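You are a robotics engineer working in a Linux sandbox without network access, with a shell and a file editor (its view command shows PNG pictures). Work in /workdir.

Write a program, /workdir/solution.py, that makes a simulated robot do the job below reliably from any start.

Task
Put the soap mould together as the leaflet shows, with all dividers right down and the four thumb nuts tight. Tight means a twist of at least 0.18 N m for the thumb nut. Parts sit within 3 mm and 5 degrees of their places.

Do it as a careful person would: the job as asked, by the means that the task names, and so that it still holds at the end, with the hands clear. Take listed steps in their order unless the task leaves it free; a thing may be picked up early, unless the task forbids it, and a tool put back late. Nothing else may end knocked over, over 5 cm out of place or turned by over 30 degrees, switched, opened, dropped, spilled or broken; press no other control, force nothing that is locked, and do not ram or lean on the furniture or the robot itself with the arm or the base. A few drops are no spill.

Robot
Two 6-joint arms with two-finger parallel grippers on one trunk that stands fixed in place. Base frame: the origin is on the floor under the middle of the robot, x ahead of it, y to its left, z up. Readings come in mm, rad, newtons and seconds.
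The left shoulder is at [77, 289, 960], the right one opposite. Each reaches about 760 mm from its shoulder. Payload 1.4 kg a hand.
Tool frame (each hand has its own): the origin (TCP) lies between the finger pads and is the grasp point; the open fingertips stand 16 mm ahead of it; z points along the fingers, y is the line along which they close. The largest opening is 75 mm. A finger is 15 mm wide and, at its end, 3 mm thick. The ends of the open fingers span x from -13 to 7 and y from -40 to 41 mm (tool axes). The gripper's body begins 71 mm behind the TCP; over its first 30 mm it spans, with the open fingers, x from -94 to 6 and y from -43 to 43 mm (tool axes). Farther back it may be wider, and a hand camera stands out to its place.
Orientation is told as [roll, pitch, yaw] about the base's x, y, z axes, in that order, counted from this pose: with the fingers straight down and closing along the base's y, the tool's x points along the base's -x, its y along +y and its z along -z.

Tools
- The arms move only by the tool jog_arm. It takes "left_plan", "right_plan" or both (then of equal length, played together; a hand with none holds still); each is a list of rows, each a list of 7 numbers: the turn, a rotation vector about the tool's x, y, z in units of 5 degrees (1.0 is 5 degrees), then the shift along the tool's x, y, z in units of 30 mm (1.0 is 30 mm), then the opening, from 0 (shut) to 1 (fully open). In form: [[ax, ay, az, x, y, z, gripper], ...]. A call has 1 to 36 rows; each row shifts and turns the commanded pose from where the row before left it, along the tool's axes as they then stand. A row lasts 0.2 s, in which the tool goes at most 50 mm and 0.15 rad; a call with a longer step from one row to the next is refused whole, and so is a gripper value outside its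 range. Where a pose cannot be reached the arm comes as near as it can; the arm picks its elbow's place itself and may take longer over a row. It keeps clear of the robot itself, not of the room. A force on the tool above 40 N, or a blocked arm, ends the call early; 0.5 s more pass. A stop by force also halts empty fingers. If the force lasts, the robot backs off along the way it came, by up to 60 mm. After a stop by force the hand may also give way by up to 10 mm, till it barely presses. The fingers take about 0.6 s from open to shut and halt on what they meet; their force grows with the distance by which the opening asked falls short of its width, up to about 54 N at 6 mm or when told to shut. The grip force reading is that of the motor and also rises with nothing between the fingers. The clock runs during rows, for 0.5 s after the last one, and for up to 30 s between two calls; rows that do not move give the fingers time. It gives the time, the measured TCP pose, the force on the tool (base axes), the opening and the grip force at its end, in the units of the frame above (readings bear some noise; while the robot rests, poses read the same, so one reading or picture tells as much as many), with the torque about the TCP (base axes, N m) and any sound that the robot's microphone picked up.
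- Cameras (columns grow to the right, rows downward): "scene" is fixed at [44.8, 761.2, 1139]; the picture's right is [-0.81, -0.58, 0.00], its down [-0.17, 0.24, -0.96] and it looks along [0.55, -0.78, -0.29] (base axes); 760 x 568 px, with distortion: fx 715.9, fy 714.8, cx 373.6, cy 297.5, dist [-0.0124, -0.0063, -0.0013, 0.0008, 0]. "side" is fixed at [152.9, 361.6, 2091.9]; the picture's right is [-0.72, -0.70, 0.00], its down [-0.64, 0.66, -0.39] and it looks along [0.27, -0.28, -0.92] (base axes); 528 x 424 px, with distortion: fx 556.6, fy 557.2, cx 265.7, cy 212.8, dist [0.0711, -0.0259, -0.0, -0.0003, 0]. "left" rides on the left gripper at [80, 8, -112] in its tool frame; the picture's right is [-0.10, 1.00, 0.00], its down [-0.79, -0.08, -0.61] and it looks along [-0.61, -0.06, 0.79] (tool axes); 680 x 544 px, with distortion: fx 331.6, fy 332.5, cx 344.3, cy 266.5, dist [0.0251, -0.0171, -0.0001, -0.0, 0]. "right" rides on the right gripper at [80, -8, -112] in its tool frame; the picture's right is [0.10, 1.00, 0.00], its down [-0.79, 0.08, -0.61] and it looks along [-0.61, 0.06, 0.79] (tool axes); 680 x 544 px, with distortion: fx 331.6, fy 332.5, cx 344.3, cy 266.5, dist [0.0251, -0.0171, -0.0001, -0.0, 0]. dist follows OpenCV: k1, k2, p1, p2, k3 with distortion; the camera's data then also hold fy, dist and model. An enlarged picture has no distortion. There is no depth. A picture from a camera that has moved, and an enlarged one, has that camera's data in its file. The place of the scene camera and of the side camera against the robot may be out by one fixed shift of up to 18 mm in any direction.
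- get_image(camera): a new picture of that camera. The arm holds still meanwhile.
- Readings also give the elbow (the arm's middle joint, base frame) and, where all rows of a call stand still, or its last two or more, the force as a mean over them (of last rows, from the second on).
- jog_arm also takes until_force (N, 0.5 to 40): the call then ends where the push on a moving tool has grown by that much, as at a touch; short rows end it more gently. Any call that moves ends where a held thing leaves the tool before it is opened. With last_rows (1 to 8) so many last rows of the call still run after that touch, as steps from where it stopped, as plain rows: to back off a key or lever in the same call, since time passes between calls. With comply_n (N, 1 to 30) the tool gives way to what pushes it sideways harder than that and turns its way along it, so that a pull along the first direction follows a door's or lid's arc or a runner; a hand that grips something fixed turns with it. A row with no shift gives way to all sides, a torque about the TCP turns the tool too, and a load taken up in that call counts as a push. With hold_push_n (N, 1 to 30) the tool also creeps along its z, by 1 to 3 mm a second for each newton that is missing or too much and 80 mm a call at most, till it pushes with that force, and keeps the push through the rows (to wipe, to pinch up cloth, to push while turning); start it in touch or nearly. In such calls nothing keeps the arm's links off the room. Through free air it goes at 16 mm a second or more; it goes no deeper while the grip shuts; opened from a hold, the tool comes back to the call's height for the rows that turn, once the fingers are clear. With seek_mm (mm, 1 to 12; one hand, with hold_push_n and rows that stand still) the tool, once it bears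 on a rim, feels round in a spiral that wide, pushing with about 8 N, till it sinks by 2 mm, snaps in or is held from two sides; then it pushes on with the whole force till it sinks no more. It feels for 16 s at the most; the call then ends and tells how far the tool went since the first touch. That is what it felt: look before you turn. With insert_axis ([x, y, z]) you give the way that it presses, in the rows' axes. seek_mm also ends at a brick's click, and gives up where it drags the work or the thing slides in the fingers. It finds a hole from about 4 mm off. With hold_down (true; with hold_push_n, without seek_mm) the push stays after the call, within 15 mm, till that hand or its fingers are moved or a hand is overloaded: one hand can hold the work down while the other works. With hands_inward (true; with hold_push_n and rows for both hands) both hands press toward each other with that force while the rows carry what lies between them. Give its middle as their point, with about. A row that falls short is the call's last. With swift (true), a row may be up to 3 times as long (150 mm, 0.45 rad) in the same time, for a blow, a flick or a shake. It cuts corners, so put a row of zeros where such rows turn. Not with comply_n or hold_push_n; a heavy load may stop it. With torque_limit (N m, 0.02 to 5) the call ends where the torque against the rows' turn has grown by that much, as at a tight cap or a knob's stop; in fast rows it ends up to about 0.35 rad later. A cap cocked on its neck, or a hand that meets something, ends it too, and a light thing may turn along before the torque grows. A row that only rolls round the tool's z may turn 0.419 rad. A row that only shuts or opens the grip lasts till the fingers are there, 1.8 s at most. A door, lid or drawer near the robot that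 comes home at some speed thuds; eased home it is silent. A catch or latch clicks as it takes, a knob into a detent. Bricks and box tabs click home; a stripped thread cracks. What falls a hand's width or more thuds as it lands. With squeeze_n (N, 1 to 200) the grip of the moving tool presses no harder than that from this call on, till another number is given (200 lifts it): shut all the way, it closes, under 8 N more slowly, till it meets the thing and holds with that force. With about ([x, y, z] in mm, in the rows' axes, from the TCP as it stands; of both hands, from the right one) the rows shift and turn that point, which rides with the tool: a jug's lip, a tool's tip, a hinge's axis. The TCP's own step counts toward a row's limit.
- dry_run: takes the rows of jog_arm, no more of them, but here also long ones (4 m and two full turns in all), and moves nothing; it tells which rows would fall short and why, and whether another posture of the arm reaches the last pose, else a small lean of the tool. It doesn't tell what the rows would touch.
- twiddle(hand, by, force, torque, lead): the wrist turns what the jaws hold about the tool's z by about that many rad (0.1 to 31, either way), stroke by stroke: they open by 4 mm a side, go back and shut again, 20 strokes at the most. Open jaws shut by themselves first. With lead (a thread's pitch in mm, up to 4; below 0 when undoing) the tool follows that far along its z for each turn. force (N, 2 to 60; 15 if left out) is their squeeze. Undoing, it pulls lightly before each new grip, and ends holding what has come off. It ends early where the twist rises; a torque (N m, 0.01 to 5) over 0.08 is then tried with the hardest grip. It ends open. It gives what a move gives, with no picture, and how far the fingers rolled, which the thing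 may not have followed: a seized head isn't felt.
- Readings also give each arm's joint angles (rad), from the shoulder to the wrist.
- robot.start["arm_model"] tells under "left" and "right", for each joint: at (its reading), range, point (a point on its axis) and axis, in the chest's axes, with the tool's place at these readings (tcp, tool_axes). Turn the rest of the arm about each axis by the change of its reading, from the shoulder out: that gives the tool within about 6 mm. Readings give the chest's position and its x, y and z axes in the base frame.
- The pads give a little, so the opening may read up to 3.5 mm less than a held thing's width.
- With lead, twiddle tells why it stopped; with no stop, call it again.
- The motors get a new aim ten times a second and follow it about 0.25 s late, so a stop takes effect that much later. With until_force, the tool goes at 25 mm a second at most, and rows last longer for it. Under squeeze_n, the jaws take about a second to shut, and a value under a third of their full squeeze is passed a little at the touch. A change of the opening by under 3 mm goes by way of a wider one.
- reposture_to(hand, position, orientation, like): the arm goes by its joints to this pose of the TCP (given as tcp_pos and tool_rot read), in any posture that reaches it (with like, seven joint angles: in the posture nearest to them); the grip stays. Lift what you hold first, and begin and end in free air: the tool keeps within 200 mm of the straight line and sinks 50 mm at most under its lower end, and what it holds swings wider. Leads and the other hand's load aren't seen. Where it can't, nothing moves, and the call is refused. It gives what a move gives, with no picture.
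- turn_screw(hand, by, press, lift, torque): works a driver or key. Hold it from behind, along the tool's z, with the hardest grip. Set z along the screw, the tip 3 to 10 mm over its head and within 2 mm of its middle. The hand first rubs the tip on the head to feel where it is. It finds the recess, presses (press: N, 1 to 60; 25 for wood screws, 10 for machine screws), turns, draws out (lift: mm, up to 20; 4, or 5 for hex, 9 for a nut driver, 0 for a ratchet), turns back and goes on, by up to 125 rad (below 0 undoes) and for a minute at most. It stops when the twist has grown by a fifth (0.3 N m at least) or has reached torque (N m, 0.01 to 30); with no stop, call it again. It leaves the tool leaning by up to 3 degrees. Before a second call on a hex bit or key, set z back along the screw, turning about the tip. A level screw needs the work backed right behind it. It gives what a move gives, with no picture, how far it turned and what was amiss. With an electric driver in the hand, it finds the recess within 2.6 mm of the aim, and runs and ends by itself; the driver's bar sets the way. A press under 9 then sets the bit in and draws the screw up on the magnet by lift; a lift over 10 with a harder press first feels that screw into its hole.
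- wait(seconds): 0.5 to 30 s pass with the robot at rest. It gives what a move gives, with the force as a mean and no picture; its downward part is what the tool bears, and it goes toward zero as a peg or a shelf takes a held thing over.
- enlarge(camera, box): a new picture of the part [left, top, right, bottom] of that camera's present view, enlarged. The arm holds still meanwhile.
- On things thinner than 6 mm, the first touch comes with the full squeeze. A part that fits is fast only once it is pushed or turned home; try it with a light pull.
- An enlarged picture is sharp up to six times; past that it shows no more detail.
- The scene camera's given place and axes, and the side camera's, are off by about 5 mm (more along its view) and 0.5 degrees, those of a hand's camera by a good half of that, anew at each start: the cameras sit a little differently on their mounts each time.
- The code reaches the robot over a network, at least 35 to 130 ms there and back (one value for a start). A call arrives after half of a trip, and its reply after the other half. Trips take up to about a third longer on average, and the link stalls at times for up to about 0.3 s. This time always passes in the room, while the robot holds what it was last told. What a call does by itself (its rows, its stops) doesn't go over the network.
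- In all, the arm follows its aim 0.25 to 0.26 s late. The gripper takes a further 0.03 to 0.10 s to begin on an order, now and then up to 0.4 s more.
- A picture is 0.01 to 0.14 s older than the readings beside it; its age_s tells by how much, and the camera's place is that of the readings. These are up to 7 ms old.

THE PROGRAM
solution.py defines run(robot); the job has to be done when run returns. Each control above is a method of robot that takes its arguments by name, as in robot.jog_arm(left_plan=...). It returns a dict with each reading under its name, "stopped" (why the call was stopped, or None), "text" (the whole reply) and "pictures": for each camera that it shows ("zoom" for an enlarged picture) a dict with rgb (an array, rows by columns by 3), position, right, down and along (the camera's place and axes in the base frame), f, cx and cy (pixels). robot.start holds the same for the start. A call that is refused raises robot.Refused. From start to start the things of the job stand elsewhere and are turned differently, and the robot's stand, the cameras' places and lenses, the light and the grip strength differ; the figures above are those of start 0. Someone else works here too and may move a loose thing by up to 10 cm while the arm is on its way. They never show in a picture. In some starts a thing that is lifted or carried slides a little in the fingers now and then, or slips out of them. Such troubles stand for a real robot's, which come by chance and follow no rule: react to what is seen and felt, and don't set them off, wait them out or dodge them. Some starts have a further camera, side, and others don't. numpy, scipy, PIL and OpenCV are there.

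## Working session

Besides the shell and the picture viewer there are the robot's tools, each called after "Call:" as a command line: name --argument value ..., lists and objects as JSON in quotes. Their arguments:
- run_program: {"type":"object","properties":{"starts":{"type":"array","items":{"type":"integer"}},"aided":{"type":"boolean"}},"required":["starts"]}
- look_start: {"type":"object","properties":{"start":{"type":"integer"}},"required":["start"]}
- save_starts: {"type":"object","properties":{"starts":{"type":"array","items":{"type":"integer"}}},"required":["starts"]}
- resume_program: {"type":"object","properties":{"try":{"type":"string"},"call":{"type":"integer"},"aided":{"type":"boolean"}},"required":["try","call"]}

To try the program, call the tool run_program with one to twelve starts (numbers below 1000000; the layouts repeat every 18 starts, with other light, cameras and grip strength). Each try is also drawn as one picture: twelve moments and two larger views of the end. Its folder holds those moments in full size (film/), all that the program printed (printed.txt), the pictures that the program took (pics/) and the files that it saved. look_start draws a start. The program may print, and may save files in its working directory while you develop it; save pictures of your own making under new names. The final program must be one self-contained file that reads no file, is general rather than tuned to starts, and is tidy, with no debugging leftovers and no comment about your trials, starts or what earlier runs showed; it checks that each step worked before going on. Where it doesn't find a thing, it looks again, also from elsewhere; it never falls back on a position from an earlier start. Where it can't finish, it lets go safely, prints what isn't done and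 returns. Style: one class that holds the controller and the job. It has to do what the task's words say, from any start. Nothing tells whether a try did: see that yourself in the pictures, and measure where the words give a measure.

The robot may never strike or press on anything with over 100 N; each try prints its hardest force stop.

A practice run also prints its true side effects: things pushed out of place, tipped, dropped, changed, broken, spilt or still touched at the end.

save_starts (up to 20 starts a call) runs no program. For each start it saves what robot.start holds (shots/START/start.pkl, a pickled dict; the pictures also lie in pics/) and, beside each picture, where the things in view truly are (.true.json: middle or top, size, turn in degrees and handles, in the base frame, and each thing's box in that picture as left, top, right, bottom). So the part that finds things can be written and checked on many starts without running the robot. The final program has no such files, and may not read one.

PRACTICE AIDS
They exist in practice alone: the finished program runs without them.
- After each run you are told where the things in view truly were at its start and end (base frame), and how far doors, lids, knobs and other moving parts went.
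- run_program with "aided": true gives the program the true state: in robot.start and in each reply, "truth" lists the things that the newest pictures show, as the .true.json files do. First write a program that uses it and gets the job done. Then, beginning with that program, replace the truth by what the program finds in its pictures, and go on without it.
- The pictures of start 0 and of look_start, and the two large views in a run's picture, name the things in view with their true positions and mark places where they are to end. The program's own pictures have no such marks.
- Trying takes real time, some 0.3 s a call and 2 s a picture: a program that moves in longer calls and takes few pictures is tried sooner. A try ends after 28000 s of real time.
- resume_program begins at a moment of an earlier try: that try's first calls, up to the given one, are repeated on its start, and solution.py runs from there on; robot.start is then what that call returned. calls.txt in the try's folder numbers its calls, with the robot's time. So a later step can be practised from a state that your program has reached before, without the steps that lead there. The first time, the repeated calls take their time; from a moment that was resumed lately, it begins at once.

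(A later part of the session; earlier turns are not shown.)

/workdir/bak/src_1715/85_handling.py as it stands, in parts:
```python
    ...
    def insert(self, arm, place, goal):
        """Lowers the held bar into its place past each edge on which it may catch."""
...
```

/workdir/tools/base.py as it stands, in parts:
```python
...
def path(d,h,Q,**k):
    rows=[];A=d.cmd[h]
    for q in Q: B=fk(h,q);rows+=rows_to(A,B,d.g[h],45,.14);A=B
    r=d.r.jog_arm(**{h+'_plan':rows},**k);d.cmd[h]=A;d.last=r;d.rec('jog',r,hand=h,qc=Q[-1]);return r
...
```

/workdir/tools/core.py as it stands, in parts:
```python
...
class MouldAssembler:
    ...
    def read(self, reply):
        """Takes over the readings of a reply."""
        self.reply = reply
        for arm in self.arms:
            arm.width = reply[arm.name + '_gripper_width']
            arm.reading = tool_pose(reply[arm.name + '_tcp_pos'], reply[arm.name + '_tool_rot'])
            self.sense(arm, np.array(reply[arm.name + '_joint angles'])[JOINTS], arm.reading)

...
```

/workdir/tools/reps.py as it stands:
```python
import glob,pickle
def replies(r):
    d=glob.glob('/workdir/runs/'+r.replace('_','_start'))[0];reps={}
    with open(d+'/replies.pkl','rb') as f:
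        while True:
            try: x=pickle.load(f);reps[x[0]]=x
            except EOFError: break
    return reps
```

Call:
run_program --starts '[72,73,74,75,76,77,78,79,80,81,82,83]'

```text
start 72: the program ran to its end; ended at 1986 s after 677 calls; force stops 0; side effects: none; picture: runs/028_start72/film.png
truly, at the start (base frame, mm): mould base middle [584.0, 27.0, 779.0], turned -89.0 degrees; mould end middle [721.0, -286.0, 765.0], turned -136.0 degrees; mould side middle [650.0, 323.0, 766.0], turned -89.0 degrees; short divider middle [451.0, 265.0, 774.0], turned -89.0 degrees; mould end middle [585.0, -238.0, 766.0], turned -78.0 degrees; mould side middle [590.0, 322.0, 766.0], turned -89.0 degrees; short divider middle [457.0, -215.0, 774.0], turned -89.0 degrees; long divider middle [530.0, 321.0, 774.0], turned -89.0 degrees; thumb nut middle [527.0, -179.0, 755.0], turned -89.0 degrees; thumb nut middle [501.0, -227.0, 755.0], turned -116.0 degrees; thumb nut middle [527.0, -391.0, 755.0], turned 137.0 degrees; thumb nut middle [576.0, -446.0, 748.0], turned -110.0 degrees; mould kit board middle [554.0, 26.0, 752.0], turned -89.0 degrees
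truly, at the end (base frame, mm): mould base middle [472.0, 22.0, 779.0], turned -88.0 degrees; mould end middle [467.0, 143.0, 782.0], turned -178.0 degrees; mould side middle [532.0, 23.0, 782.0], turned -88.0 degrees; short divider middle [471.0, 58.0, 790.0], turned 2.0 degrees; mould end middle [476.0, -100.0, 782.0], turned -178.0 degrees; mould side middle [411.0, 19.0, 782.0], turned 92.0 degrees; short divider middle [473.0, -17.0, 790.0], turned -178.0 degrees; long divider middle [472.0, 21.0, 790.0], turned 92.0 degrees; thumb nut middle [385.0, 140.0, 811.0], turned -61.0 degrees; thumb nut middle [549.0, 146.0, 811.0], turned -154.0 degrees; thumb nut middle [394.0, -102.0, 811.0], turned 138.0 degrees; thumb nut middle [558.0, -96.0, 811.0], turned -36.0 degrees
Setback: stopped in row 1 (right hand): the held thing left the tool; the commanded pose is now the measured one
The mould is assembled and its nuts are tight.
calls 677

start 73: the program ran to its end; ended at 1962 s after 714 calls; force stops 0; side effects: none; picture: runs/028_start73/film.png
truly, at the start (base frame, mm): mould base middle [477.0, 75.0, 779.0], turned -90.0 degrees; mould end middle [694.0, -196.0, 764.0], turned 160.0 degrees; mould side middle [681.0, 426.0, 764.0], turned 59.0 degrees; short divider middle [406.0, 318.0, 774.0], turned -90.0 degrees; mould end middle [419.0, -387.0, 764.0], turned 67.0 degrees; mould side middle [546.0, 373.0, 766.0], turned -90.0 degrees; short divider middle [406.0, -162.0, 774.0], turned -90.0 degrees; long divider middle [486.0, 373.0, 774.0], turned -90.0 degrees; thumb nut middle [495.0, -112.0, 755.0], turned -46.0 degrees; thumb nut middle [476.0, -187.0, 755.0], turned -90.0 degrees; thumb nut middle [476.0,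 -247.0, 755.0], turned -90.0 degrees; thumb nut middle [622.0, -313.0, 755.0], turned -131.0 degrees; mould kit board middle [506.0, 78.0, 752.0], turned -90.0 degrees
truly, at the end (base frame, mm): mould base middle [442.0, 59.0, 779.0], turned -92.0 degrees; mould end middle [447.0, 180.0, 782.0], turned 178.0 degrees; mould side middle [382.0, 60.0, 782.0], turned -92.0 degrees; short divider middle [444.0, 95.0, 790.0], turned -2.0 degrees; mould end middle [438.0, -63.0, 782.0], turned 178.0 degrees; mould side middle [503.0, 55.0, 782.0], turned -92.0 degrees; short divider middle [441.0, 20.0, 790.0], turned 178.0 degrees; long divider middle [442.0, 57.0, 790.0], turned -92.0 degrees; thumb nut middle [364.0, 182.0, 811.0], turned -13.0 degrees; thumb nut middle [528.0, 177.0, 811.0], turned -145.0 degrees; thumb nut middle [520.0, -65.0, 811.0], turned -88.0 degrees; thumb nut middle [356.0, -59.0, 811.0], turned -118.0 degrees
Setback: the hand missed the nut
Setback: something stands too near the nut
The mould is assembled and its nuts are tight.
calls 714

start 74: the program ran to its end; ended at 1965 s after 656 calls; force stops 1, the hardest at 40 N; side effects: none; picture: runs/028_start74/film.png
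truly, at the start (base frame, mm): mould base middle [542.0, -7.0, 779.0], turned 93.0 degrees; mould end middle [673.0, -305.0, 765.0], turned 33.0 degrees; mould side middle [703.0, 225.0, 764.0], turned 9.0 degrees; short divider middle [406.0, 218.0, 774.0], turned -90.0 degrees; mould end middle [549.0, -302.0, 766.0], turned 93.0 degrees; mould side middle [546.0, 273.0, 766.0], turned -90.0 degrees; short divider middle [406.0, -262.0, 774.0], turned -90.0 degrees; long divider middle [486.0, 273.0, 774.0], turned -90.0 degrees; thumb nut middle [437.0, -240.0, 755.0], turned 73.0 degrees; thumb nut middle [499.0, -336.0, 755.0], turned -13.0 degrees; thumb nut middle [451.0, -352.0, 755.0], turned -114.0 degrees; thumb nut middle [590.0, -436.0, 755.0], turned 157.0 degrees; mould kit board middle [506.0, -22.0, 752.0], turned -90.0 degrees
truly, at the end (base frame, mm): mould base middle [446.0, 8.0, 779.0], turned 95.0 degrees; mould end middle [436.0, 129.0, 782.0], turned 5.0 degrees; mould side middle [386.0, 1.0, 782.0], turned -85.0 degrees; short divider middle [444.0, 45.0, 790.0], turned 6.0 degrees; mould end middle [457.0, -113.0, 782.0], turned -175.0 degrees; mould side middle [507.0, 13.0, 782.0], turned -85.0 degrees; short divider middle [449.0, -30.0, 790.0], turned -174.0 degrees; long divider middle [446.0, 7.0, 790.0], turned 95.0 degrees; thumb nut middle [539.0, -105.0, 811.0], turned 73.0 degrees; thumb nut middle [353.0, 121.0, 811.0], turned 17.0 degrees; thumb nut middle [516.0, 136.0, 811.0], turned -150.0 degrees; thumb nut middle [375.0, -120.0, 811.0], turned 160.0 degrees
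Setback: the side does not go in
Setback: the hand does not get to the side
Setback: stopped in row 34 (right hand): the force on the tool passed its limit at 40 N (the readings are from after the stop); the commanded pose is now the measured one
Setback: the side could not be handed over
The mould is assembled and its nuts are tight.
calls 656

start 75: the program ran to its end; ended at 1948 s after 636 calls; force stops 0; side effects: none; picture: runs/028_start75/film.png
truly, at the start (base frame, mm): mould base middle [577.0, 39.0, 779.0], turned -91.0 degrees; mould end middle [678.0, -330.0, 766.0], turned -72.0 degrees; mould side middle [728.0, 307.0, 765.0], turned 3.0 degrees; short divider middle [450.0, 281.0, 774.0], turned -91.0 degrees; mould end middle [583.0, -256.0, 766.0], turned -91.0 degrees; mould side middle [481.0, 409.0, 766.0], turned 91.0 degrees; short divider middle [444.0, -199.0, 774.0], turned -91.0 degrees; long divider middle [531.0, 335.0, 774.0], turned -91.0 degrees; thumb nut middle [514.0, -165.0, 755.0], turned -91.0 degrees; thumb nut middle [510.0, -215.0, 755.0], turned -147.0 degrees; thumb nut middle [513.0, -285.0, 755.0], turned -91.0 degrees; thumb nut middle [458.0, -316.0, 755.0], turned 14.0 degrees; mould kit board middle [547.0, 39.0, 752.0], turned -91.0 degrees
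truly, at the end (base frame, mm): mould base middle [471.0, 15.0, 779.0], turned -90.0 degrees; mould end middle [470.0, 137.0, 782.0], turned 0.0 degrees; mould side middle [411.0, 14.0, 782.0], turned -90.0 degrees; short divider middle [472.0, 51.0, 790.0], turned 0.0 degrees; mould end middle [472.0, -107.0, 782.0], turned -180.0 degrees; mould side middle [532.0, 14.0, 782.0], turned -90.0 degrees; short divider middle [472.0, -24.0, 790.0], turned -180.0 degrees; long divider middle [472.0, 14.0, 790.0], turned 90.0 degrees; thumb nut middle [553.0, -105.0, 811.0], turned -95.0 degrees; thumb nut middle [552.0, 137.0, 811.0], turned 174.0 degrees; thumb nut middle [388.0, 136.0, 811.0], turned -64.0 degrees; thumb nut middle [389.0, -106.0, 811.0], turned 20.0 degrees
The mould is assembled and its nuts are tight.
calls 636

start 76: the program ran to its end; ended at 1943 s after 640 calls; force stops 0; side effects: none; picture: runs/028_start76/film.png
truly, at the start (base frame, mm): mould base middle [525.0, -29.0, 779.0], turned -89.0 degrees; mould end middle [630.0, -426.0, 766.0], turned 61.0 degrees; mould side middle [672.0, 319.0, 750.0], turned -108.0 degrees; short divider middle [393.0, 210.0, 774.0], turned -89.0 degrees; mould end middle [616.0, -288.0, 766.0], turned -180.0 degrees; mould side middle [532.0, 266.0, 766.0], turned -89.0 degrees; short divider middle [397.0, -270.0, 774.0], turned -89.0 degrees; long divider middle [472.0, 266.0, 774.0], turned -89.0 degrees; thumb nut middle [441.0, -203.0, 755.0], turned 165.0 degrees; thumb nut middle [448.0, -278.0, 755.0], turned -127.0 degrees; thumb nut middle [420.0, -390.0, 755.0], turned -120.0 degrees; thumb nut middle [508.0, -405.0, 755.0], turned 47.0 degrees; mould kit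 board middle [495.0, -29.0, 752.0], turned -89.0 degrees
truly, at the end (base frame, mm): mould base middle [422.0, -7.0, 779.0], turned -88.0 degrees; mould end middle [419.0, 115.0, 782.0], turned 2.0 degrees; mould side middle [361.0, -10.0, 782.0], turned 92.0 degrees; short divider middle [421.0, 29.0, 790.0], turned 2.0 degrees; mould end middle [425.0, -129.0, 782.0], turned -178.0 degrees; mould side middle [483.0, -6.0, 782.0], turned -89.0 degrees; short divider middle [423.0, -46.0, 790.0], turned 2.0 degrees; long divider middle [422.0, -8.0, 790.0], turned 92.0 degrees; thumb nut middle [343.0, -130.0, 811.0], turned 173.0 degrees; thumb nut middle [507.0, -125.0, 811.0], turned -132.0 degrees; thumb nut middle [336.0, 111.0, 811.0], turned -87.0 degrees; thumb nut middle [500.0, 117.0, 811.0], turned -2.0 degrees
Setback: the side does not go in
Setback: the side sticks
The mould is assembled and its nuts are tight.
calls 640

start 77: the program ran to its end; ended at 2088 s after 619 calls; force stops 0; side effects: none; picture: runs/028_start77/film.png
truly, at the start (base frame, mm): mould base middle [516.0, 29.0, 779.0], turned 84.0 degrees; mould end middle [630.0, -357.0, 766.0], turned -96.0 degrees; mould side middle [606.0, 323.0, 766.0], turned -90.0 degrees; short divider middle [406.0, 268.0, 774.0], turned -90.0 degrees; mould end middle [571.0, -323.0, 766.0], turned 87.0 degrees; mould side middle [546.0, 323.0, 766.0], turned -90.0 degrees; short divider middle [406.0, -212.0, 774.0], turned -90.0 degrees; long divider middle [486.0, 323.0, 774.0], turned -90.0 degrees; thumb nut middle [546.0, -174.0, 755.0], turned -126.0 degrees; thumb nut middle [476.0, -237.0, 755.0], turned -90.0 degrees; thumb nut middle [436.0, -304.0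, 755.0], turned 37.0 degrees; thumb nut middle [500.0, -388.0, 755.0], turned -18.0 degrees; mould kit board middle [506.0, 28.0, 752.0], turned -90.0 degrees
truly, at the end (base frame, mm): mould base middle [427.0, 13.0, 779.0], turned 93.0 degrees; mould end middle [421.0, 134.0, 782.0], turned 3.0 degrees; mould side middle [366.0, 11.0, 782.0], turned 92.0 degrees; short divider middle [425.0, 52.0, 790.0], turned 3.0 degrees; mould end middle [431.0, -108.0, 782.0], turned -178.0 degrees; mould side middle [487.0, 17.0, 782.0], turned -88.0 degrees; short divider middle [428.0, -23.0, 790.0], turned -177.0 degrees; long divider middle [427.0, 14.0, 790.0], turned -88.0 degrees; thumb nut middle [514.0, -104.0, 811.0], turned -128.0 degrees; thumb nut middle [503.0, 137.0, 811.0], turned -134.0 degrees; thumb nut middle [339.0, 130.0, 811.0], turned 67.0 degrees; thumb nut middle [350.0, -112.0, 811.0], turned -9.0 degrees
Setback: the hand has lost the nut
Setback: the hand has lost the nut
Setback: the hand has lost the nut
Setback: the hand has lost the nut
Setback: the hand has lost the nut
Setback: the hand has lost the nut
Setback: the hand has lost the nut
Setback: the hand has lost the nut
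Setback: the hand has lost the nut
Setback: the hand has lost the nut
Setback: the hand has lost the nut
The mould is assembled and its nuts are tight.
calls 619

start 78: the program ran to its end; ended at 1708 s after 518 calls; force stops 0; side effects: none; picture: runs/028_start78/film.png
truly, at the start (base frame, mm): mould base middle [485.0, 70.0, 779.0], turned -91.0 degrees; mould end middle [631.0, -260.0, 764.0], turned -132.0 degrees; mould side middle [618.0, 424.0, 765.0], turned -63.0 degrees; short divider middle [357.0, 311.0, 774.0], turned -91.0 degrees; mould end middle [491.0, -225.0, 766.0], turned -91.0 degrees; mould side middle [498.0, 365.0, 766.0], turned -91.0 degrees; short divider middle [352.0, -169.0, 774.0], turned -91.0 degrees; long divider middle [438.0, 365.0, 774.0], turned -91.0 degrees; thumb nut middle [422.0, -135.0, 755.0], turned -91.0 degrees; thumb nut middle [395.0, -249.0, 755.0], turned 93.0 degrees; thumb nut middle [443.0, -269.0, 755.0], turned 100.0 degrees; thumb nut middle [529.0, -435.0, 748.0], turned 175.0 degrees; mould kit board middle [455.0, 70.0, 752.0], turned -91.0 degrees; soap mould leaflet middle [712.0, 70.0, 873.0], turned -90.0 degrees
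truly, at the end (base frame, mm): mould base middle [405.0, 50.0, 779.0], turned -88.0 degrees; mould end middle [400.0, 171.0, 782.0], turned 3.0 degrees; mould side middle [345.0, 46.0, 782.0], turned 93.0 degrees; short divider middle [408.0, 10.0, 790.0], turned 2.0 degrees; mould end middle [411.0, -72.0, 782.0], turned -178.0 degrees; mould side middle [466.0, 51.0, 782.0], turned -87.0 degrees; short divider middle [404.0, 86.0, 790.0], turned 2.0 degrees; long divider middle [406.0, 48.0, 790.0], turned -87.0 degrees; thumb nut middle [483.0, 174.0, 811.0], turned -130.0 degrees; thumb nut middle [492.0, -68.0, 811.0], turned 98.0 degrees; thumb nut middle [319.0, 167.0, 811.0], turned 140.0 degrees; thumb nut middle [328.0, -74.0, 811.0], turned -63.0 degrees
The mould is assembled and its nuts are tight.
calls 518

start 79: the program ran to its end; ended at 1995 s after 713 calls; force stops 0; side effects: none; picture: runs/028_start79/film.png
truly, at the start (base frame, mm): mould base middle [531.0, -61.0, 779.0], turned -89.0 degrees; mould end middle [608.0, -391.0, 766.0], turned 80.0 degrees; mould side middle [619.0, 310.0, 766.0], turned -103.0 degrees; short divider middle [397.0, 177.0, 774.0], turned -89.0 degrees; mould end middle [545.0, -356.0, 766.0], turned -89.0 degrees; mould side middle [536.0, 234.0, 766.0], turned -89.0 degrees; short divider middle [404.0, -303.0, 774.0], turned -89.0 degrees; long divider middle [476.0, 233.0, 774.0], turned -89.0 degrees; thumb nut middle [483.0, -293.0, 755.0], turned -170.0 degrees; thumb nut middle [503.0, -340.0, 755.0], turned 162.0 degrees; thumb nut middle [499.0, -399.0, 755.0], turned 37.0 degrees; thumb nut middle [429.0, -434.0, 755.0], turned 140.0 degrees; mould kit board middle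 [501.0, -61.0, 752.0], turned -89.0 degrees
truly, at the end (base frame, mm): mould base middle [427.0, -33.0, 779.0], turned -86.0 degrees; mould end middle [420.0, 89.0, 782.0], turned 4.0 degrees; mould side middle [368.0, -38.0, 782.0], turned 94.0 degrees; short divider middle [426.0, 5.0, 790.0], turned 4.0 degrees; mould end middle [436.0, -154.0, 782.0], turned -176.0 degrees; mould side middle [489.0, -29.0, 782.0], turned -86.0 degrees; short divider middle [431.0, -71.0, 790.0], turned 4.0 degrees; long divider middle [428.0, -33.0, 790.0], turned -86.0 degrees; thumb nut middle [517.0, -148.0, 811.0], turned -175.0 degrees; thumb nut middle [354.0, -159.0, 811.0], turned 164.0 degrees; thumb nut middle [337.0, 82.0, 811.0], turned 65.0 degrees; thumb nut middle [501.0, 94.0, 811.0], turned 161.0 degrees
Setback: the end is not where it was
Setback: the side lies otherwise than it seemed to
Setback: the side is not where it was
Setback: the side lies otherwise than it seemed to
Setback: the side lies otherwise than it seemed to
The mould is assembled and its nuts are tight.
calls 713

start 80: the program ran to its end; ended at 1840 s after 607 calls; force stops 0; side effects: none; picture: runs/028_start80/film.png
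truly, at the start (base frame, mm): mould base middle [502.0, 104.0, 779.0], turned 170.0 degrees; mould end middle [530.0, -408.0, 760.0], turned 158.0 degrees; mould side middle [715.0, 411.0, 764.0], turned -139.0 degrees; short divider middle [406.0, 318.0, 774.0], turned -90.0 degrees; mould end middle [531.0, -234.0, 766.0], turned 95.0 degrees; mould side middle [546.0, 373.0, 766.0], turned -90.0 degrees; short divider middle [406.0, -162.0, 774.0], turned -90.0 degrees; long divider middle [486.0, 373.0, 774.0], turned -90.0 degrees; thumb nut middle [543.0, -101.0, 755.0], turned -156.0 degrees; thumb nut middle [476.0, -187.0, 755.0], turned -90.0 degrees; thumb nut middle [484.0, -263.0, 755.0], turned -166.0 degrees; thumb nut middle [476.0, -307.0, 755.0], turned -90.0 degrees; mould kit board middle [506.0, 78.0, 752.0], turned -90.0 degrees
truly, at the end (base frame, mm): mould base middle [436.0, 60.0, 779.0], turned 93.0 degrees; mould end middle [430.0, 182.0, 782.0], turned -177.0 degrees; mould side middle [375.0, 56.0, 782.0], turned 93.0 degrees; short divider middle [437.0, 21.0, 790.0], turned 3.0 degrees; mould end middle [441.0, -62.0, 782.0], turned -177.0 degrees; mould side middle [497.0, 62.0, 782.0], turned -87.0 degrees; short divider middle [435.0, 97.0, 790.0], turned 3.0 degrees; long divider middle [436.0, 59.0, 790.0], turned 93.0 degrees; thumb nut middle [348.0, 177.0, 811.0], turned -140.0 degrees; thumb nut middle [512.0, 185.0, 811.0], turned -144.0 degrees; thumb nut middle [360.0, -65.0, 811.0], turned -153.0 degrees; thumb nut middle [524.0, -57.0, 811.0], turned -87.0 degrees
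The mould is assembled and its nuts are tight.
calls 607

start 81: the program ran to its end; ended at 1818 s after 612 calls; force stops 0; side effects: none; picture: runs/028_start81/film.png
truly, at the start (base frame, mm): mould base middle [493.0, 77.0, 779.0], turned -90.0 degrees; mould end middle [652.0, -196.0, 764.0], turned -24.0 degrees; mould side middle [587.0, 387.0, 766.0], turned 158.0 degrees; short divider middle [363.0, 317.0, 774.0], turned -90.0 degrees; mould end middle [504.0, -218.0, 766.0], turned -90.0 degrees; mould side middle [302.0, 291.0, 760.0], turned -83.0 degrees; short divider middle [363.0, -163.0, 774.0], turned -90.0 degrees; long divider middle [443.0, 372.0, 774.0], turned -90.0 degrees; thumb nut middle [396.0, -128.0, 755.0], turned -179.0 degrees; thumb nut middle [455.0, -222.0, 755.0], turned 92.0 degrees; thumb nut middle [423.0, -274.0, 755.0], turned -96.0 degrees; thumb nut middle [431.0, -350.0, 755.0], turned 9.0 degrees; mould kit board middle [463.0, 77.0, 752.0], turned -90.0 degrees; soap mould leaflet middle [722.0, 98.0, 873.0], turned -90.0 degrees
truly, at the end (base frame, mm): mould base middle [404.0, 49.0, 779.0], turned -91.0 degrees; mould end middle [405.0, 171.0, 782.0], turned -1.0 degrees; mould side middle [343.0, 52.0, 782.0], turned 89.0 degrees; short divider middle [403.0, 89.0, 790.0], turned -1.0 degrees; mould end middle [402.0, -72.0, 782.0], turned 179.0 degrees; mould side middle [464.0, 50.0, 782.0], turned -91.0 degrees; short divider middle [402.0, 13.0, 790.0], turned 179.0 degrees; long divider middle [403.0, 51.0, 790.0], turned 89.0 degrees; thumb nut middle [320.0, -71.0, 811.0], turned -163.0 degrees; thumb nut middle [324.0, 171.0, 811.0], turned 127.0 degrees; thumb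 nut middle [484.0, -73.0, 811.0], turned -94.0 degrees; thumb nut middle [487.0, 169.0, 811.0], turned 86.0 degrees
Setback: the hand missed the nut
The mould is assembled and its nuts are tight.
calls 612

start 82: the program ran to its end; ended at 1645 s after 491 calls; force stops 0; side effects: none; picture: runs/028_start82/film.png
truly, at the start (base frame, mm): mould base middle [440.0, 83.0, 779.0], turned -91.0 degrees; mould end middle [436.0, -374.0, 763.0], turned -5.0 degrees; mould side middle [545.0, 375.0, 766.0], turned -89.0 degrees; short divider middle [346.0, 317.0, 774.0], turned -89.0 degrees; mould end middle [554.0, -229.0, 766.0], turned -141.0 degrees; mould side middle [485.0, 374.0, 766.0], turned -89.0 degrees; short divider middle [353.0, -163.0, 774.0], turned -89.0 degrees; long divider middle [425.0, 373.0, 774.0], turned -89.0 degrees; thumb nut middle [387.0, -120.0, 755.0], turned 165.0 degrees; thumb nut middle [414.0, -194.0, 755.0], turned 165.0 degrees; thumb nut middle [424.0, -247.0, 755.0], turned -89.0 degrees; thumb nut middle [381.0, -267.0, 755.0], turned 139.0 degrees; mould kit board middle [449.0, 79.0, 752.0], turned -89.0 degrees; soap mould leaflet middle [717.0, 78.0, 873.0], turned -90.0 degrees
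truly, at the end (base frame, mm): mould base middle [407.0, 61.0, 779.0], turned -89.0 degrees; mould end middle [405.0, 183.0, 782.0], turned 1.0 degrees; mould side middle [346.0, 58.0, 782.0], turned 91.0 degrees; short divider middle [406.0, 98.0, 790.0], turned 2.0 degrees; mould end middle [410.0, -60.0, 782.0], turned -178.0 degrees; mould side middle [468.0, 62.0, 782.0], turned -89.0 degrees; short divider middle [408.0, 23.0, 790.0], turned -178.0 degrees; long divider middle [407.0, 60.0, 790.0], turned 91.0 degrees; thumb nut middle [486.0, 184.0, 811.0], turned 178.0 degrees; thumb nut middle [322.0, 180.0, 811.0], turned -155.0 degrees; thumb nut middle [492.0, -58.0, 811.0], turned -82.0 degrees; thumb nut middle [328.0, -62.0, 811.0], turned 155.0 degrees
The mould is assembled and its nuts are tight.
calls 491

start 83: the program ran to its end; ended at 1822 s after 611 calls; force stops 0; side effects: none; picture: runs/028_start83/film.png
truly, at the start (base frame, mm): mould base middle [507.0, -30.0, 779.0], turned 0.0 degrees; mould end middle [658.0, -348.0, 765.0], turned -66.0 degrees; mould side middle [459.0, 296.0, 766.0], turned 93.0 degrees; short divider middle [413.0, 237.0, 774.0], turned -91.0 degrees; mould end middle [552.0, -363.0, 766.0], turned 97.0 degrees; mould side middle [682.0, 322.0, 764.0], turned 63.0 degrees; short divider middle [407.0, -243.0, 774.0], turned -91.0 degrees; long divider middle [493.0, 291.0, 774.0], turned -91.0 degrees; thumb nut middle [455.0, -187.0, 755.0], turned -51.0 degrees; thumb nut middle [465.0, -296.0, 755.0], turned -136.0 degrees; thumb nut middle [440.0, -373.0, 755.0], turned -70.0 degrees; thumb nut middle [491.0, -463.0, 748.0], turned -175.0 degrees; mould kit board middle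 [510.0, -4.0, 752.0], turned -91.0 degrees
truly, at the end (base frame, mm): mould base middle [453.0, 18.0, 779.0], turned -90.0 degrees; mould end middle [454.0, 139.0, 782.0], turned 0.0 degrees; mould side middle [514.0, 17.0, 782.0], turned -90.0 degrees; short divider middle [454.0, 55.0, 790.0], turned -1.0 degrees; mould end middle [453.0, -103.0, 782.0], turned 180.0 degrees; mould side middle [393.0, 18.0, 782.0], turned 90.0 degrees; short divider middle [453.0, -21.0, 790.0], turned 180.0 degrees; long divider middle [454.0, 17.0, 790.0], turned 90.0 degrees; thumb nut middle [370.0, -102.0, 811.0], turned -45.0 degrees; thumb nut middle [535.0, 139.0, 811.0], turned 176.0 degrees; thumb nut middle [371.0, 140.0, 811.0], turned -39.0 degrees; thumb nut middle [534.0, -103.0, 811.0], turned -176.0 degrees
The mould is assembled and its nuts are tight.
calls 611
```

View /workdir/runs/028_start72/film.png

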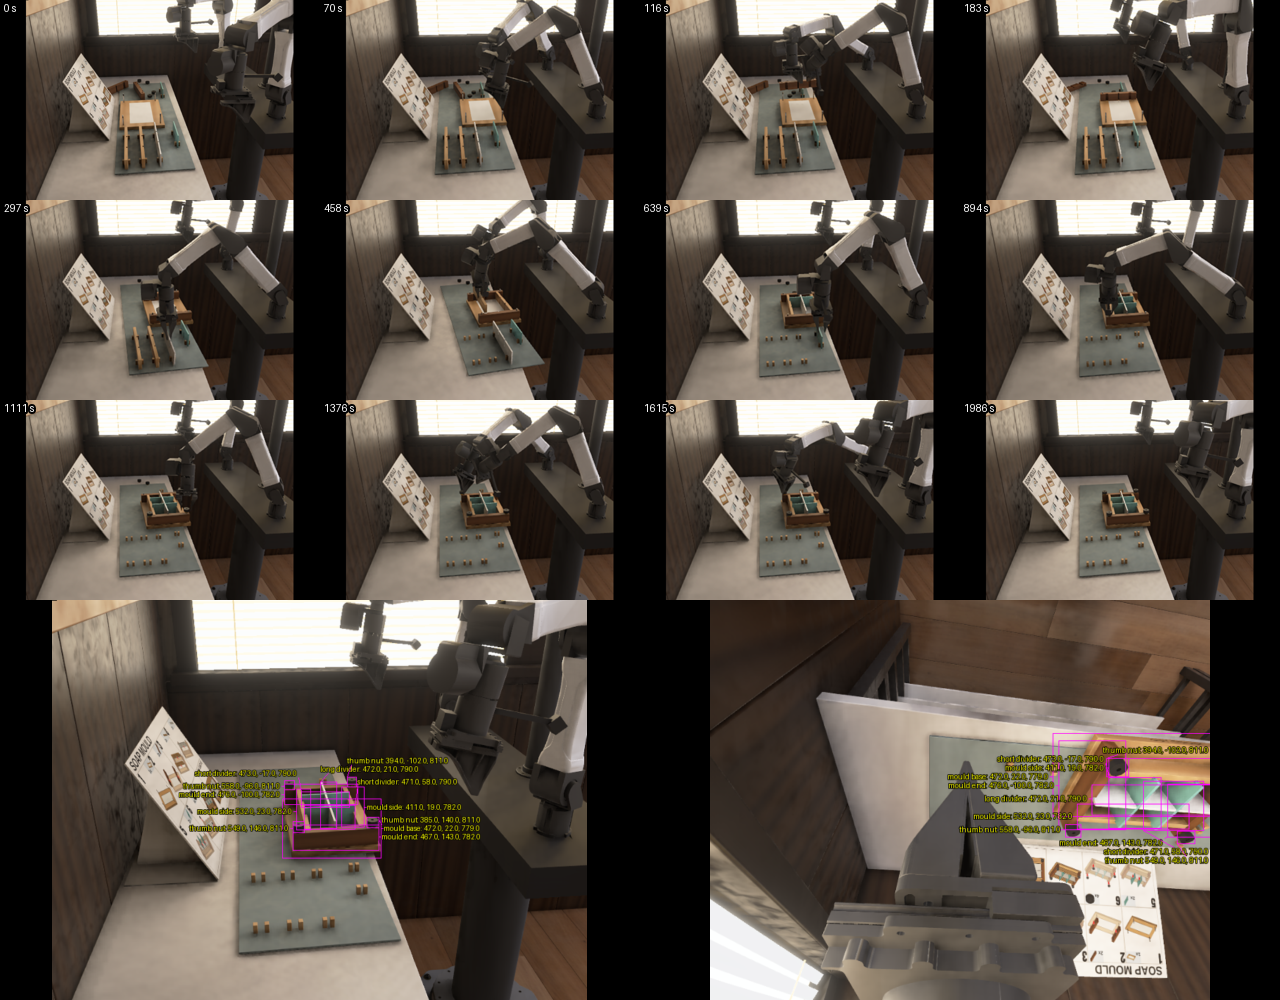

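```bash
cd /workdir && cp -r src bak/src_028 && grep -v "  go \| look \|saved" runs/028_start77/log.txt | grep -n "" | awk -F: '{print}' | grep -B12 -A22 -m1 "lost the nut" | cut -c1-220
```

```text
254:431 1251.7 seen [[-2.9, -1.7, 40.8], [-2.9, -1.6, 40.8]] [ 0.2   0.07 -0.08  0.02  0.01  0.  ]
255:432 1255.4 lowered [18.5 18.5] [0. 0. 0.] [[-0.2, 0.3, 18.2], [-0.2, 0.3, 18.2]]
256:434 1255.4 seen [[0.1, 0.3, 18.3], [0.1, 0.3, 18.3]] [ 0.23 -0.02 -0.1   0.02  0.01  0.  ]
257:435 1259.4 lowered [2.5 2.5] [-0.01  0.03  0.05] [[-0.0, 0.0, 6.3], [-0.0, 0.0, 6.3]]
258:437 1259.4 seen [[0.1, -1.6, 6.2], [0.1, -1.8, 6.2]] [ 0.31 -0.12 -0.25  0.02  0.01 -0.  ]
259:441 1281.6 stroke 24.2 0.11 [-0.51 -0.04  1.71]
260:443 1298.7 stroke 25.1 0.12 [-1.2  -0.92  3.48]
261:445 1318.3 stroke 24.1 0.12 [-1.7  -0.56  4.91]
262:447 1337.5 stroke 24.8 0.1 [-1.31 -0.82  5.56]
263:449 1356.5 stroke 24.1 0.09 [ 1.   -0.63  7.34]
264:451 1361.3 nut 3.7356318339559635 (0.8921080986923983, 33) [424.95  10.4 ] 1.6021794750033629
265:453 1377.0 stroke 0.0 0.07 [-2.13 -2.22  9.63]
266:453 1377.0 SETBACK the hand has lost the nut
267:456 1384.3 nut 5.028556800975849 (0.7524425683605992, 32) [424.13  10.47] 1.6068996223419825
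268:459 1402.1 stroke 0.0 0.08 [-4.29 -5.64  9.07]
269:459 1402.1 SETBACK the hand has lost the nut
270:462 1409.2 nut 5.1458635217429745 (0.780435971771758, 32) [423.04  11.49] 1.6102518965633905
271:465 1427.5 stroke 0.0 0.06 [-2.91 -3.4   7.78]
272:465 1427.5 SETBACK the hand has lost the nut
273:468 1434.6 nut 5.038653513111768 (0.7792525561333036, 32) [423.9   10.63] 1.6086052785373335
274:471 1453.3 stroke 0.0 0.07 [-3.28 -6.81  8.87]
275:471 1453.3 SETBACK the hand has lost the nut
276:474 1460.5 nut 4.987262167310334 (0.7949550327390987, 32) [423.81  10.43] 1.609851329836416
277:477 1479.0 stroke 0.0 0.07 [-1.05 -6.4   9.86]
278:477 1479.0 SETBACK the hand has lost the nut
279:482 1488.6 nut 4.826858940360019 (0.8215587469915151, 32) [424.03  10.26] 1.6087815531573109
280:485 1507.0 stroke 24.8 0.14 [-0.84 -1.59  3.01]
281:487 1526.5 stroke 25.0 0.07 [-0.79 -1.18  2.57]
282:489 1546.7 stroke 24.1 0.12 [ 0.82 -1.66  5.28]
283:491 1566.7 stroke 24.1 0.09 [ 2.42 -2.05  5.23]
284:493 1586.6 stroke 23.9 0.09 [ 2.44 -1.78  6.34]
285:495 1591.5 nut 1.6077840338560137 (0.774460806361871, 33) [425.01  10.47] 1.6057977287056273
286:497 1607.0 stroke 0.0 0.09 [-3.67 -5.88  9.66]
287:497 1607.0 SETBACK the hand has lost the nut
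288:500 1614.6 nut 1.9455077960858773 (0.8384309749774836, 32) [424.52  10.38] 1.610478691015069
```

```bash
cd /workdir && awk '$1>=437 && $1<=462' runs/028_start77/log.txt | cut -c1-200; python3 - <<'EOF'
import sys
sys.path.insert(0,'/workdir/tools')
from reps import replies
import numpy as np
np.set_printoptions(suppress=True,precision=2,linewidth=200)
for n,k,a,r in replies('028_start77'):
    if 438<=n<=459 and k=='jog_arm':
        s='right' if 'right_plan' in a else 'left'
        print(n,s,len(a[s+'_plan']),{x:y for x,y in a.items() if 'plan' not in x},np.array(r[s+'_joint angles']),r[s+'_force'],r[s+'_gripper_width'])
EOF
grep -n "LOWEST\b" src/10_geometry.py | head -3; grep -n "HIGHEST" src/10_geometry.py | head -3
```

```text
437 1259.4 look right nu 0.92/19 ba 0.62/77 SHAKEN base table right left
437 1259.4 look left en 0.73/78 SHAKEN base table right left
437 1259.4 seen [[0.1, -1.6, 6.2], [0.1, -1.8, 6.2]] [ 0.31 -0.12 -0.25  0.02  0.01 -0.  ]
438 1265.9   go l 24 [ 3 -2  2  4  5  8] [-436 -188  -94  610  144  -52] [-1.4 -1.   0.2]
439 saved onstud
440 1271.3   go r 13 [  0   3   5  -3  -3 -10] [  -1   94 -179  285  -52 -808] [-1.   0.4 -2.9]
441 1281.6   go r 26 [-1 -5 18 -9  5  5] [   6  133 -257  423  226 1583] [-1.1 -1.8 -2.3]
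441 1281.6 stroke 24.2 0.11 [-0.51 -0.04  1.71]
442 1288.2   go r 26 [  0  -6  29 -17  -5 -11] [   -6   133  -258   424  -225 -1584] [-2.7 -0.  -4.7]
443 1298.7   go r 26 [  1  -6  26 -15   4   6] [   6  133 -257  422  226 1583] [-1.9 -1.1 -3.7]
443 1298.7 stroke 25.1 0.12 [-1.2  -0.92  3.48]
444 1305.6   go r 26 [  0  -2  27 -17  -5 -11] [   -6   133  -257   424  -225 -1584] [-2.4  0.  -5.6]
445 1318.3   go r 26 [  0 -11  41 -31  -1   4] [   6  133 -256  422  226 1583] [-1.7 -0.7 -5.3]
445 1318.3 stroke 24.1 0.12 [-1.7  -0.56  4.91]
446 1325.2   go r 26 [  0  -5  36 -20  -5 -13] [   -6   133  -257   424  -225 -1585] [-3.5 -0.5 -6.4]
447 1337.5   go r 26 [ -1 -13  48 -36  -2   8] [   6  133 -256  422  226 1583] [-1.6 -1.  -5.7]
447 1337.5 stroke 24.8 0.1 [-1.31 -0.82  5.56]
448 1344.5   go r 26 [  2 -11  53 -33  -5  -8] [   -6   133  -257   424  -225 -1582] [-4.4  0.1 -7.8]
449 1356.5   go r 26 [ -1 -12  53 -39  11   7] [   6  132 -255  422  226 1583] [-1.5 -3.2 -7.8]
449 1356.5 stroke 24.1 0.09 [ 1.   -0.63  7.34]
450 1361.3   go r 15 [  1 -21  35 -23  -2  -9] [  -6  -15   30  -53 -231 -911] [-2.  -0.2  0.9]
451 1361.3 look right ba 0.52/50 SHAKEN base nut table right
451 1361.3 nut 3.7356318339559635 (0.8921080986923983, 33) [424.95  10.4 ] 1.6021794750033629
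452 1365.3   go r 11 [  2 -20  72 -45  -4  -6] [  -1   80 -152  239  -31 -659] [-5.4 -0.3 -8.8]
453 1377.0   go r 26 [  3 -16  72 -55   2  15] [   6  133 -257  423  225 1583] [ -3.1   0.  -10.4]
453 1377.0 stroke 0.0 0.07 [-2.13 -2.22  9.63]
453 1377.0 SETBACK the hand has lost the nut
454 1379.3   go r 7 [  3 -40  91 -55  -1  -4] [  0 -30  -5  36   0   0] [-4.7 -0.2 -4.3]
454 saved setback
455 1384.3   go r 19 [  0 -24  38 -32  -1  -3] [   1  -63  151 -229 -118 -780] [ 0.  -0.1  1.7]
456 1384.3 look right ba 0.56/76
456 1384.3 nut 5.028556800975849 (0.7524425683605992, 32) [424.13  10.47] 1.6068996223419825
457 1387.6   go r 9 [  2  -9  42 -33   1   0] [  2   4  48 -61  -2  -4] [-3.3 -0.4 -6.5]
458 1391.8   go r 13 [  3 -17  67 -43  -3  -6] [  -1   94 -180  285  -52 -807] [-5.  -0.  -8.8]
459 1402.1   go r 26 [  7 -22  80 -56 -10  12] [   6  133 -257  423  226 1583] [-5.6  3.  -9.6]
459 1402.1 stroke 0.0 0.08 [-4.29 -5.64  9.07]
459 1402.1 SETBACK the hand has lost the nut
460 1404.3   go r 7 [  3 -48 104 -62  -3  -3] [  0 -30  -5  35   0   0] [-5.1  0.3 -3.7]
460 saved setback
461 1409.2   go r 19 [  1 -26  42 -28   3  -1] [   2  -69  162 -234 -124 -780] [-1.8 -0.7  1.5]
462 1409.2 look right ba 0.58/74
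462 1409.2 nut 5.1458635217429745 (0.780435971771758, 32) [423.04  11.49] 1.6102518965633905
90:LOWEST = np.array([-2.58, -0.62, 0.42, -1.535, 0.035, -2.059])
91:HIGHEST = np.array([3.0, 2.059, 3.05, 1.535, 3.106, 2.059])Traceback (most recent call last):
  File "<stdin>", line 6, in <module>
  File "/workdir/tools/reps.py", line 3, in replies
    d=glob.glob('/workdir/runs/'+r.replace('_','_start'))[0];reps={}
      ~~~~~~~~~~~~~~~~~~~~~~~~~~~~~~~~~~~~~~~~~~~~~~~~~~~^^^
IndexError: list index out of range
```

```bash
cd /workdir && cat tools/reps.py; sed -n 78,125p src/10_geometry.py; python3 - <<'EOF'
import sys
sys.path.insert(0,'/workdir/tools')
from reps import replies
import numpy as np
np.set_printoptions(suppress=True,precision=3,linewidth=200)
R=replies('028_77')
for n in range(438,460):
    if n not in R: continue
    x=R[n]; k,a,r=x[-3:]
    if k=='jog_arm':
        s='right' if 'right_plan' in a else 'left'
        print(n,s,len(a[s+'_plan']),{x:y for x,y in a.items() if 'plan' not in x},np.array(r[s+'_joint angles']),r[s+'_force'],r[s+'_gripper_width'])
        if n==453: print(r['text'][:900])
EOF
```

```text
import glob,pickle
def replies(r):
    d=glob.glob('/workdir/runs/'+r.replace('_','_start'))[0];reps={}
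    with open(d+'/replies.pkl','rb') as f:
        while True:
            try: x=pickle.load(f);reps[x[0]]=x
            except EOFError: break
    return reps


def wrapped(angle, period=2 * np.pi):
    return (angle + period / 2) % period - period / 2


# ---------------------------------------------------------------------------- the arms

DOWN = np.diag([-1.0, 1.0, -1.0])  # the tool's axes at roll = pitch = yaw = 0
WRIST_TO_TCP = np.array([44.0, 0.0, 166.3])
UPPER_ARM, FOREARM, WRIST = 264.0, np.array([245.0, 0.0, 60.0]), 74.0
JOINTS = [0, 1, 3, 4, 5, 6]  # the readings that belong to moving joints
LOWEST = np.array([-2.58, -0.62, 0.42, -1.535, 0.035, -2.059])
HIGHEST = np.array([3.0, 2.059, 3.05, 1.535, 3.106, 2.059])
LINK_MASSES = np.array([1.47, 0.98, 0.47, 0.4, 0.9])
STIFFNESS = np.array([80, 80, 80, 10, 10, 10]) * 1000.0  # N mm per rad
LAG = np.array([[5.5, 22, 12, 13, 13, 12], [-5.5, -31, -18, -11, -13, -12]]) / 1000  # forth, back
WOBBLE = np.array([1.0, 1.2, 1.5, 2.0, 2.0, 2.0]) / 1000
STEP = np.array([0.9, 0.6, 0.6, 1.0, 1.5, 2.0]) / 1000  # smaller moves aren't worth making
LEVERS = np.array([420, 420, 330, 260, 240, 240])  # about how far each joint moves hand and load
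OPENING = 75.0
LONGEST_ROW = np.array([46, 0.144])  # shift and turn

# How the joints may leave the straight way after its start and before its end: raised, or at random.
RAISINGS = np.array(sorted(itertools.product((0, 0.1, 0.2, 0.35), repeat=2), key=sum))
DETOURS = np.vstack([RAISINGS[..., None] * [0, -1, 0, 1, 0, 0],
                     (np.random.default_rng(0).random((90, 2, 3)) - [0, 0, 0.5])
                     @ [[0, -0.6, 0, 0.6, 0, 0], [0, -0.7, 0.7, 0, 0, 0], [0.7, 0, 0, 0, 0, 0.7]]])


def tool_pose(position, roll_pitch_yaw):
    return frame(position, Rotation.from_euler('xyz', roll_pitch_yaw).as_matrix() @ DOWN)


def chain(side, q):
    """The tool's pose and each joint's point and axis; side is 1 on the left, -1 on the right."""
    swing = turn(Z, -side * q[0])
    pitched = swing @ turn(Y, q[1] + q[2] + q[3] - np.pi)
    rolled = pitched @ turn(X, side * (q[4] - np.pi / 2))
    root = np.array([60.0, 300.0 * side, 960.0])
    shoulder = root + 20 * swing[:, 0]
    elbow = shoulder + swing @ turn(Y, q[1]) @ (UPPER_ARM * Z)
    wrist = elbow + swing @ turn(Y, q[1] + q[2] - np.pi / 2) @ FOREARM
    hand = wrist - WRIST * pitched[:, 2]
    rotation = rolled @ turn(Z, side * q[5]) @ DOWN
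    points = np.array([root, shoulder, elbow, wrist, hand, hand])
    axes = np.array([-side * Z, *[swing[:, 1]] * 3, side * pitched[:, 0], side * rolled[:, 2]])
    return frame(hand + rotation @ WRIST_TO_TCP, rotation), points, axes
438 left 25 {} [-0.476 -0.068  0.     1.756  1.295  1.487 -0.475] [0.8, -1.1, -4.8] 0.0
439 right 2 {'squeeze_n': 200} [0.407 0.859 0.    1.173 0.815 1.562 0.   ] [1.8, 1.4, 0.0] 36.7
440 right 16 {} [ 0.4    1.009  0.     0.883  1.278  1.307 -1.7  ] [-12.4, -3.9, -1.2] 36.7
441 right 29 {'squeeze_n': 22, 'torque_limit': 0.09} [0.414 1.018 0.    0.871 1.285 1.819 1.705] [-7.2, -4.2, 1.7] 24.2
442 right 29 {} [ 0.405  1.019  0.     0.859  1.293  1.312 -1.698] [-12.9, -4.2, -0.8] 37.2
443 right 29 {'squeeze_n': 22, 'torque_limit': 0.09} [0.412 1.019 0.    0.864 1.288 1.82  1.705] [-4.4, -3.6, 3.1] 25.1
444 right 29 {} [ 0.405  1.016  0.     0.864  1.29   1.312 -1.698] [-13.2, -4.1, -1.0] 37.1
445 right 29 {'squeeze_n': 22, 'torque_limit': 0.09} [0.414 1.023 0.    0.852 1.302 1.826 1.707] [-11.3, -7.1, 0.2] 24.1
446 right 29 {} [ 0.405  1.019  0.     0.855  1.292  1.312 -1.696] [-11.3, -3.6, -0.6] 37.1
447 right 29 {'squeeze_n': 22, 'torque_limit': 0.09} [0.414 1.025 0.    0.846 1.304 1.826 1.703] [-8.9, -5.7, 0.3] 24.8
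448 right 29 {} [ 0.403  1.025  0.     0.84   1.304  1.312 -1.702] [-12.6, -4.4, -0.5] 36.8
449 right 29 {'squeeze_n': 22, 'torque_limit': 0.09} [0.414 1.025 0.    0.841 1.307 1.813 1.705] [-4.7, -3.7, 1.2] 24.1
450 right 18 {} [ 0.408  0.906  0.     1.108  0.88   1.492 -0.281] [-8.1, -2.6, -1.3] 37.1
452 right 13 {} [ 0.396  1.033  0.     0.819  1.318  1.307 -1.702] [-13.4, -4.0, -1.5] 37.1
453 right 28 {'squeeze_n': 22, 'torque_limit': 0.09} [0.408 1.033 0.    0.817 1.325 1.822 1.698] [-12.9, -6.8, -0.5] 0.0
time_s: 1377.0
left_tcp_pos: [281.6, 423.8, 1016.3]
left_tool_rot: [0.014, -0.193, -0.004]
left_force: [0.2, 0.4, -0.3]
left_wrist_torque: [-0.03, -0.06, 0.01]
left_gripper_width: 0.0
left_grasp_force: 44.6
left_joint angles: [-0.482, -0.077, 0.0, 1.737, 1.302, 1.492, -0.478]
left_elbow: [60.0, 300.0, 1222.9]
right_tcp_pos: [515.1, -102.4, 839.4]
right_tool_rot: [-0.002, -0.253, -1.286]
right_force: [-12.9, -6.8, -0.5]
right_wrist_torque: [-0.05, -0.06, 0.07]
right_gripper_width: 0.0
right_grasp_force: 16.7
right_joint angles: [0.408, 1.033, 0.0, 0.817, 1.325, 1.822, 1.698]
right_elbow: [287.0, -201.9, 1095.1]
right joints allow a turn about the tool's z of: [0.175, -0.524]
chest position: [-0.1, 0.0, 960.0]
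chest axes: [[1.0, 0.0, 0.0], [0.0, 1.0, 0.0], [0.0, 0.0, 1.0]]
454 right 8 {} [0.405 0.988 0.    0.726 1.464 1.822 1.702] [0.0, -0.5, -3.3] 0.0
455 right 20 {} [0.407 0.874 0.    1.018 0.998 1.567 0.005] [7.6, 3.5, -0.7] 42.2
457 right 10 {} [ 0.408  0.887  0.     1.105  0.88   1.562 -0.003] [0.8, -1.0, 2.7] 42.2
458 right 15 {} [ 0.401  1.033  0.     0.819  1.318  1.307 -1.705] [-13.1, -3.8, -0.6] 36.7
459 right 29 {'squeeze_n': 22, 'torque_limit': 0.09} [0.405 1.037 0.    0.806 1.33  1.834 1.7  ] [-8.8, -6.0, 0.8] 0.0
```

```bash
cd /workdir && python3 - <<'EOF'
import re,glob
import numpy as np
np.set_printoptions(suppress=True,precision=1,linewidth=220)
for f in sorted(glob.glob('/workdir/runs/028_start*/log.txt')):
    L=[l for l in open(f).read().split('\n')]
    out=[];cur=[]
    for i,l in enumerate(L):
        if ' stroke ' in l and '  go' in L[i-2]:
            m=re.findall(r'\[([^\]]*)\]',L[i-2]); q=np.array(m[0].split(),float); d=np.array(m[-1].split(),float)
            cur.append('%d/%d'%(abs(q).max(),round(-d[2])))
        if 'tighten' in l and cur: out.append(' '.join(cur)); cur=[]
    print(f[14:25]); 
    for o in out: print('   ',o[:200])
EOF
```

```text
028_start72
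    22/-2 16/-2 26/-3 35/-2 61/-2 33/-1 59/-3 70/-2 76/-1
    15/-1 17/-2 45/-1 32/-1
    9/0 8/0 7/0 10/-1 10/-2 10/-2 13/-2 14/-2 15/-3 16/-3
    10/-4 16/-3 18/-2 12/-4 11/-1 20/-2 18/-1 15/-1 30/0 24/-1 28/0 29/0 31/-1 25/0
    13/-1 13/-2 12/-1 9/-1 5/-1 6/-1 8/-1 9/-2 7/-2 8/-2
028_start73
    29/4 22/4 37/4 57/5 43/5 54/5 45/5 53/7 52/7 57/6
    16/4 16/4 12/4 16/6 14/5 16/5 17/5 17/6 16/6 18/6
    7/-2 15/0 5/-1 3/0 28/-1 15/-2 15/-1 17/-2 14/-2 9/-2 11/-2
    9/1 12/1 15/1 9/1 14/0 16/1 17/1 24/1 21/1 24/1
028_start74
    10/-3 17/-3 26/-3 19/-3 13/-3 10/-2 16/-3 11/-3 15/-3 16/-3 19/-4
    14/-2 15/-1 16/-2 12/-2 13/-1 17/-1 17/-2 15/-2 33/-2 33/-3
    15/0 12/1 16/1 30/2 18/2 37/2 56/3 32/3 52/3 47/2 55/3 82/3 70/3
    14/2 15/2 13/1 22/1 22/1 15/1 24/0 23/0 30/-2 23/0
028_start75
    27/-3 31/-3 12/-3 17/-2 49/-2 45/-3 16/-3 46/-3 17/-4 10/-4 27/-4
    29/-4 31/-4 15/-5
    13/-3 16/-4 18/-4 15/-6 18/-6 20/-5 23/-7
    17/-2 21/-3 22/-4
    11/-3 8/-5 25/-4 28/-5 15/-5 15/-4 12/-3 16/-4 22/-4 11/-2 14/-3 10/-2 13/-2 11/-2
    9/0 12/0 7/0 4/0 5/0 6/0 5/0 5/1 6/0 9/1
028_start76
    9/3 12/2 10/2 8/3 12/3 12/3 9/3 12/4 7/3 9/4
    15/1 11/2 6/1 12/2 11/2 12/2 11/2 13/2 17/3 13/2
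    9/2 4/2 6/3 7/3 11/4 4/3 13/4 19/3 19/4 12/4
    7/0 6/0 10/1 6/0 12/0 13/0 21/1 20/1 18/0 24/1
028_start77
    12/0 8/0 10/0 10/0 11/1 10/0 8/0 9/0 10/-1 5/0
    12/0 14/0 16/1 13/0 12/0 11/0 7/0 9/0 8/0 7/0
    10/3 29/5 27/6 36/6 53/8 72/9 67/9 58/10 92/9 90/10 10/3 20/4 27/5 29/6 26/7 51/8 63/8 50/9 68/8 60/10 79/10 85/11
    7/1 14/1 8/2 11/4 15/4 17/5 22/4 23/6 29/7 25/8
028_start78
    11/-2 10/-2 8/-3 13/-2 10/-2 11/-2 11/-3 15/-1 16/-2 13/-3
    20/-2 17/-3 20/-3 21/-2 25/-3 24/-3 20/-3 26/-3 25/-4 27/-3
    6/0 8/0 29/1 22/1 20/1 34/2 29/2 22/2 34/2 42/3 51/4
    9/0 10/0 12/0 10/0 8/0 23/-1 12/0 19/0 23/-1 15/0
028_start79
    30/-4 30/-3 12/-3 18/-3 14/-3 11/-3 5/-3 9/-3 20/-2 16/-3 13/-2 24/-3 21/-2
    8/-4 11/-4 17/-4 14/-3 9/-2 8/-3 8/-4
    8/-1 11/-2 11/-2 16/-3 14/-2 15/-2 18/-2 18/-3 19/-2 21/-3
    7/1 11/1 12/0 13/1 23/1 12/2 14/2 11/1 10/0 24/2
    11/1 14/1 18/2 15/1 14/3 16/2 18/2 22/2 22/3 25/2
028_start80
    6/-2 10/-1 10/-3 8/-2 8/0 7/-2 10/-1 16/-1 11/-2 16/0
    19/1 16/2 15/2 11/1 12/1 10/2 14/1 13/1 14/2 17/2
    13/2 35/3 20/3 24/4 13/3 32/4 26/3 16/2 52/4 47/3 19/1 54/2 28/2 50/2
    6/-1 9/-1 10/-3 9/-4 16/-2 12/-3 20/-5 15/-4 12/-4 16/-5
028_start81
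    20/-2 11/-2 21/-3 15/-1 15/0 15/-1 13/-1 22/-2 18/-2 17/-3
    20/1 17/0 17/0 18/1 16/1 18/1 20/1 20/1 15/0 19/1
    15/-2 16/-2 13/-2 9/-1 11/-2 10/-2 9/-2 14/-2
    11/-1 15/-1 13/-1
    5/0 11/0 9/0 7/0 10/0 10/-1 6/-1 16/-1 11/0
    12/0
028_start82
    14/0 13/-1 13/-1 16/-1 14/-1 12/-2 12/-1 11/-1 17/-2 17/-1
    15/1 14/1 12/1 16/0 15/0 9/1 15/1 7/0 13/0 13/0
    10/2 12/1 30/1 42/2 53/2 41/2 57/2 59/1 60/2 59/2 83/2
    14/-1 15/-1 9/-1 8/-1 11/-1 14/0 11/-1 12/-2 13/-2 13/-3
028_start83
    11/-1 23/0 13/0 21/0 32/0 47/0
    10/-1 12/0 12/0 13/1 10/1
    11/-1 12/-1 11/0 10/-1 14/0 9/-1 13/0 12/0 14/1 15/0
    14/2 12/3 22/3 20/2 5/2 12/3 6/2 8/2 8/2 10/2 22/2
    11/-1 11/-1 14/-2 12/-1 16/-2 13/-2 14/-2 12/-2 13/-2 13/-3
```

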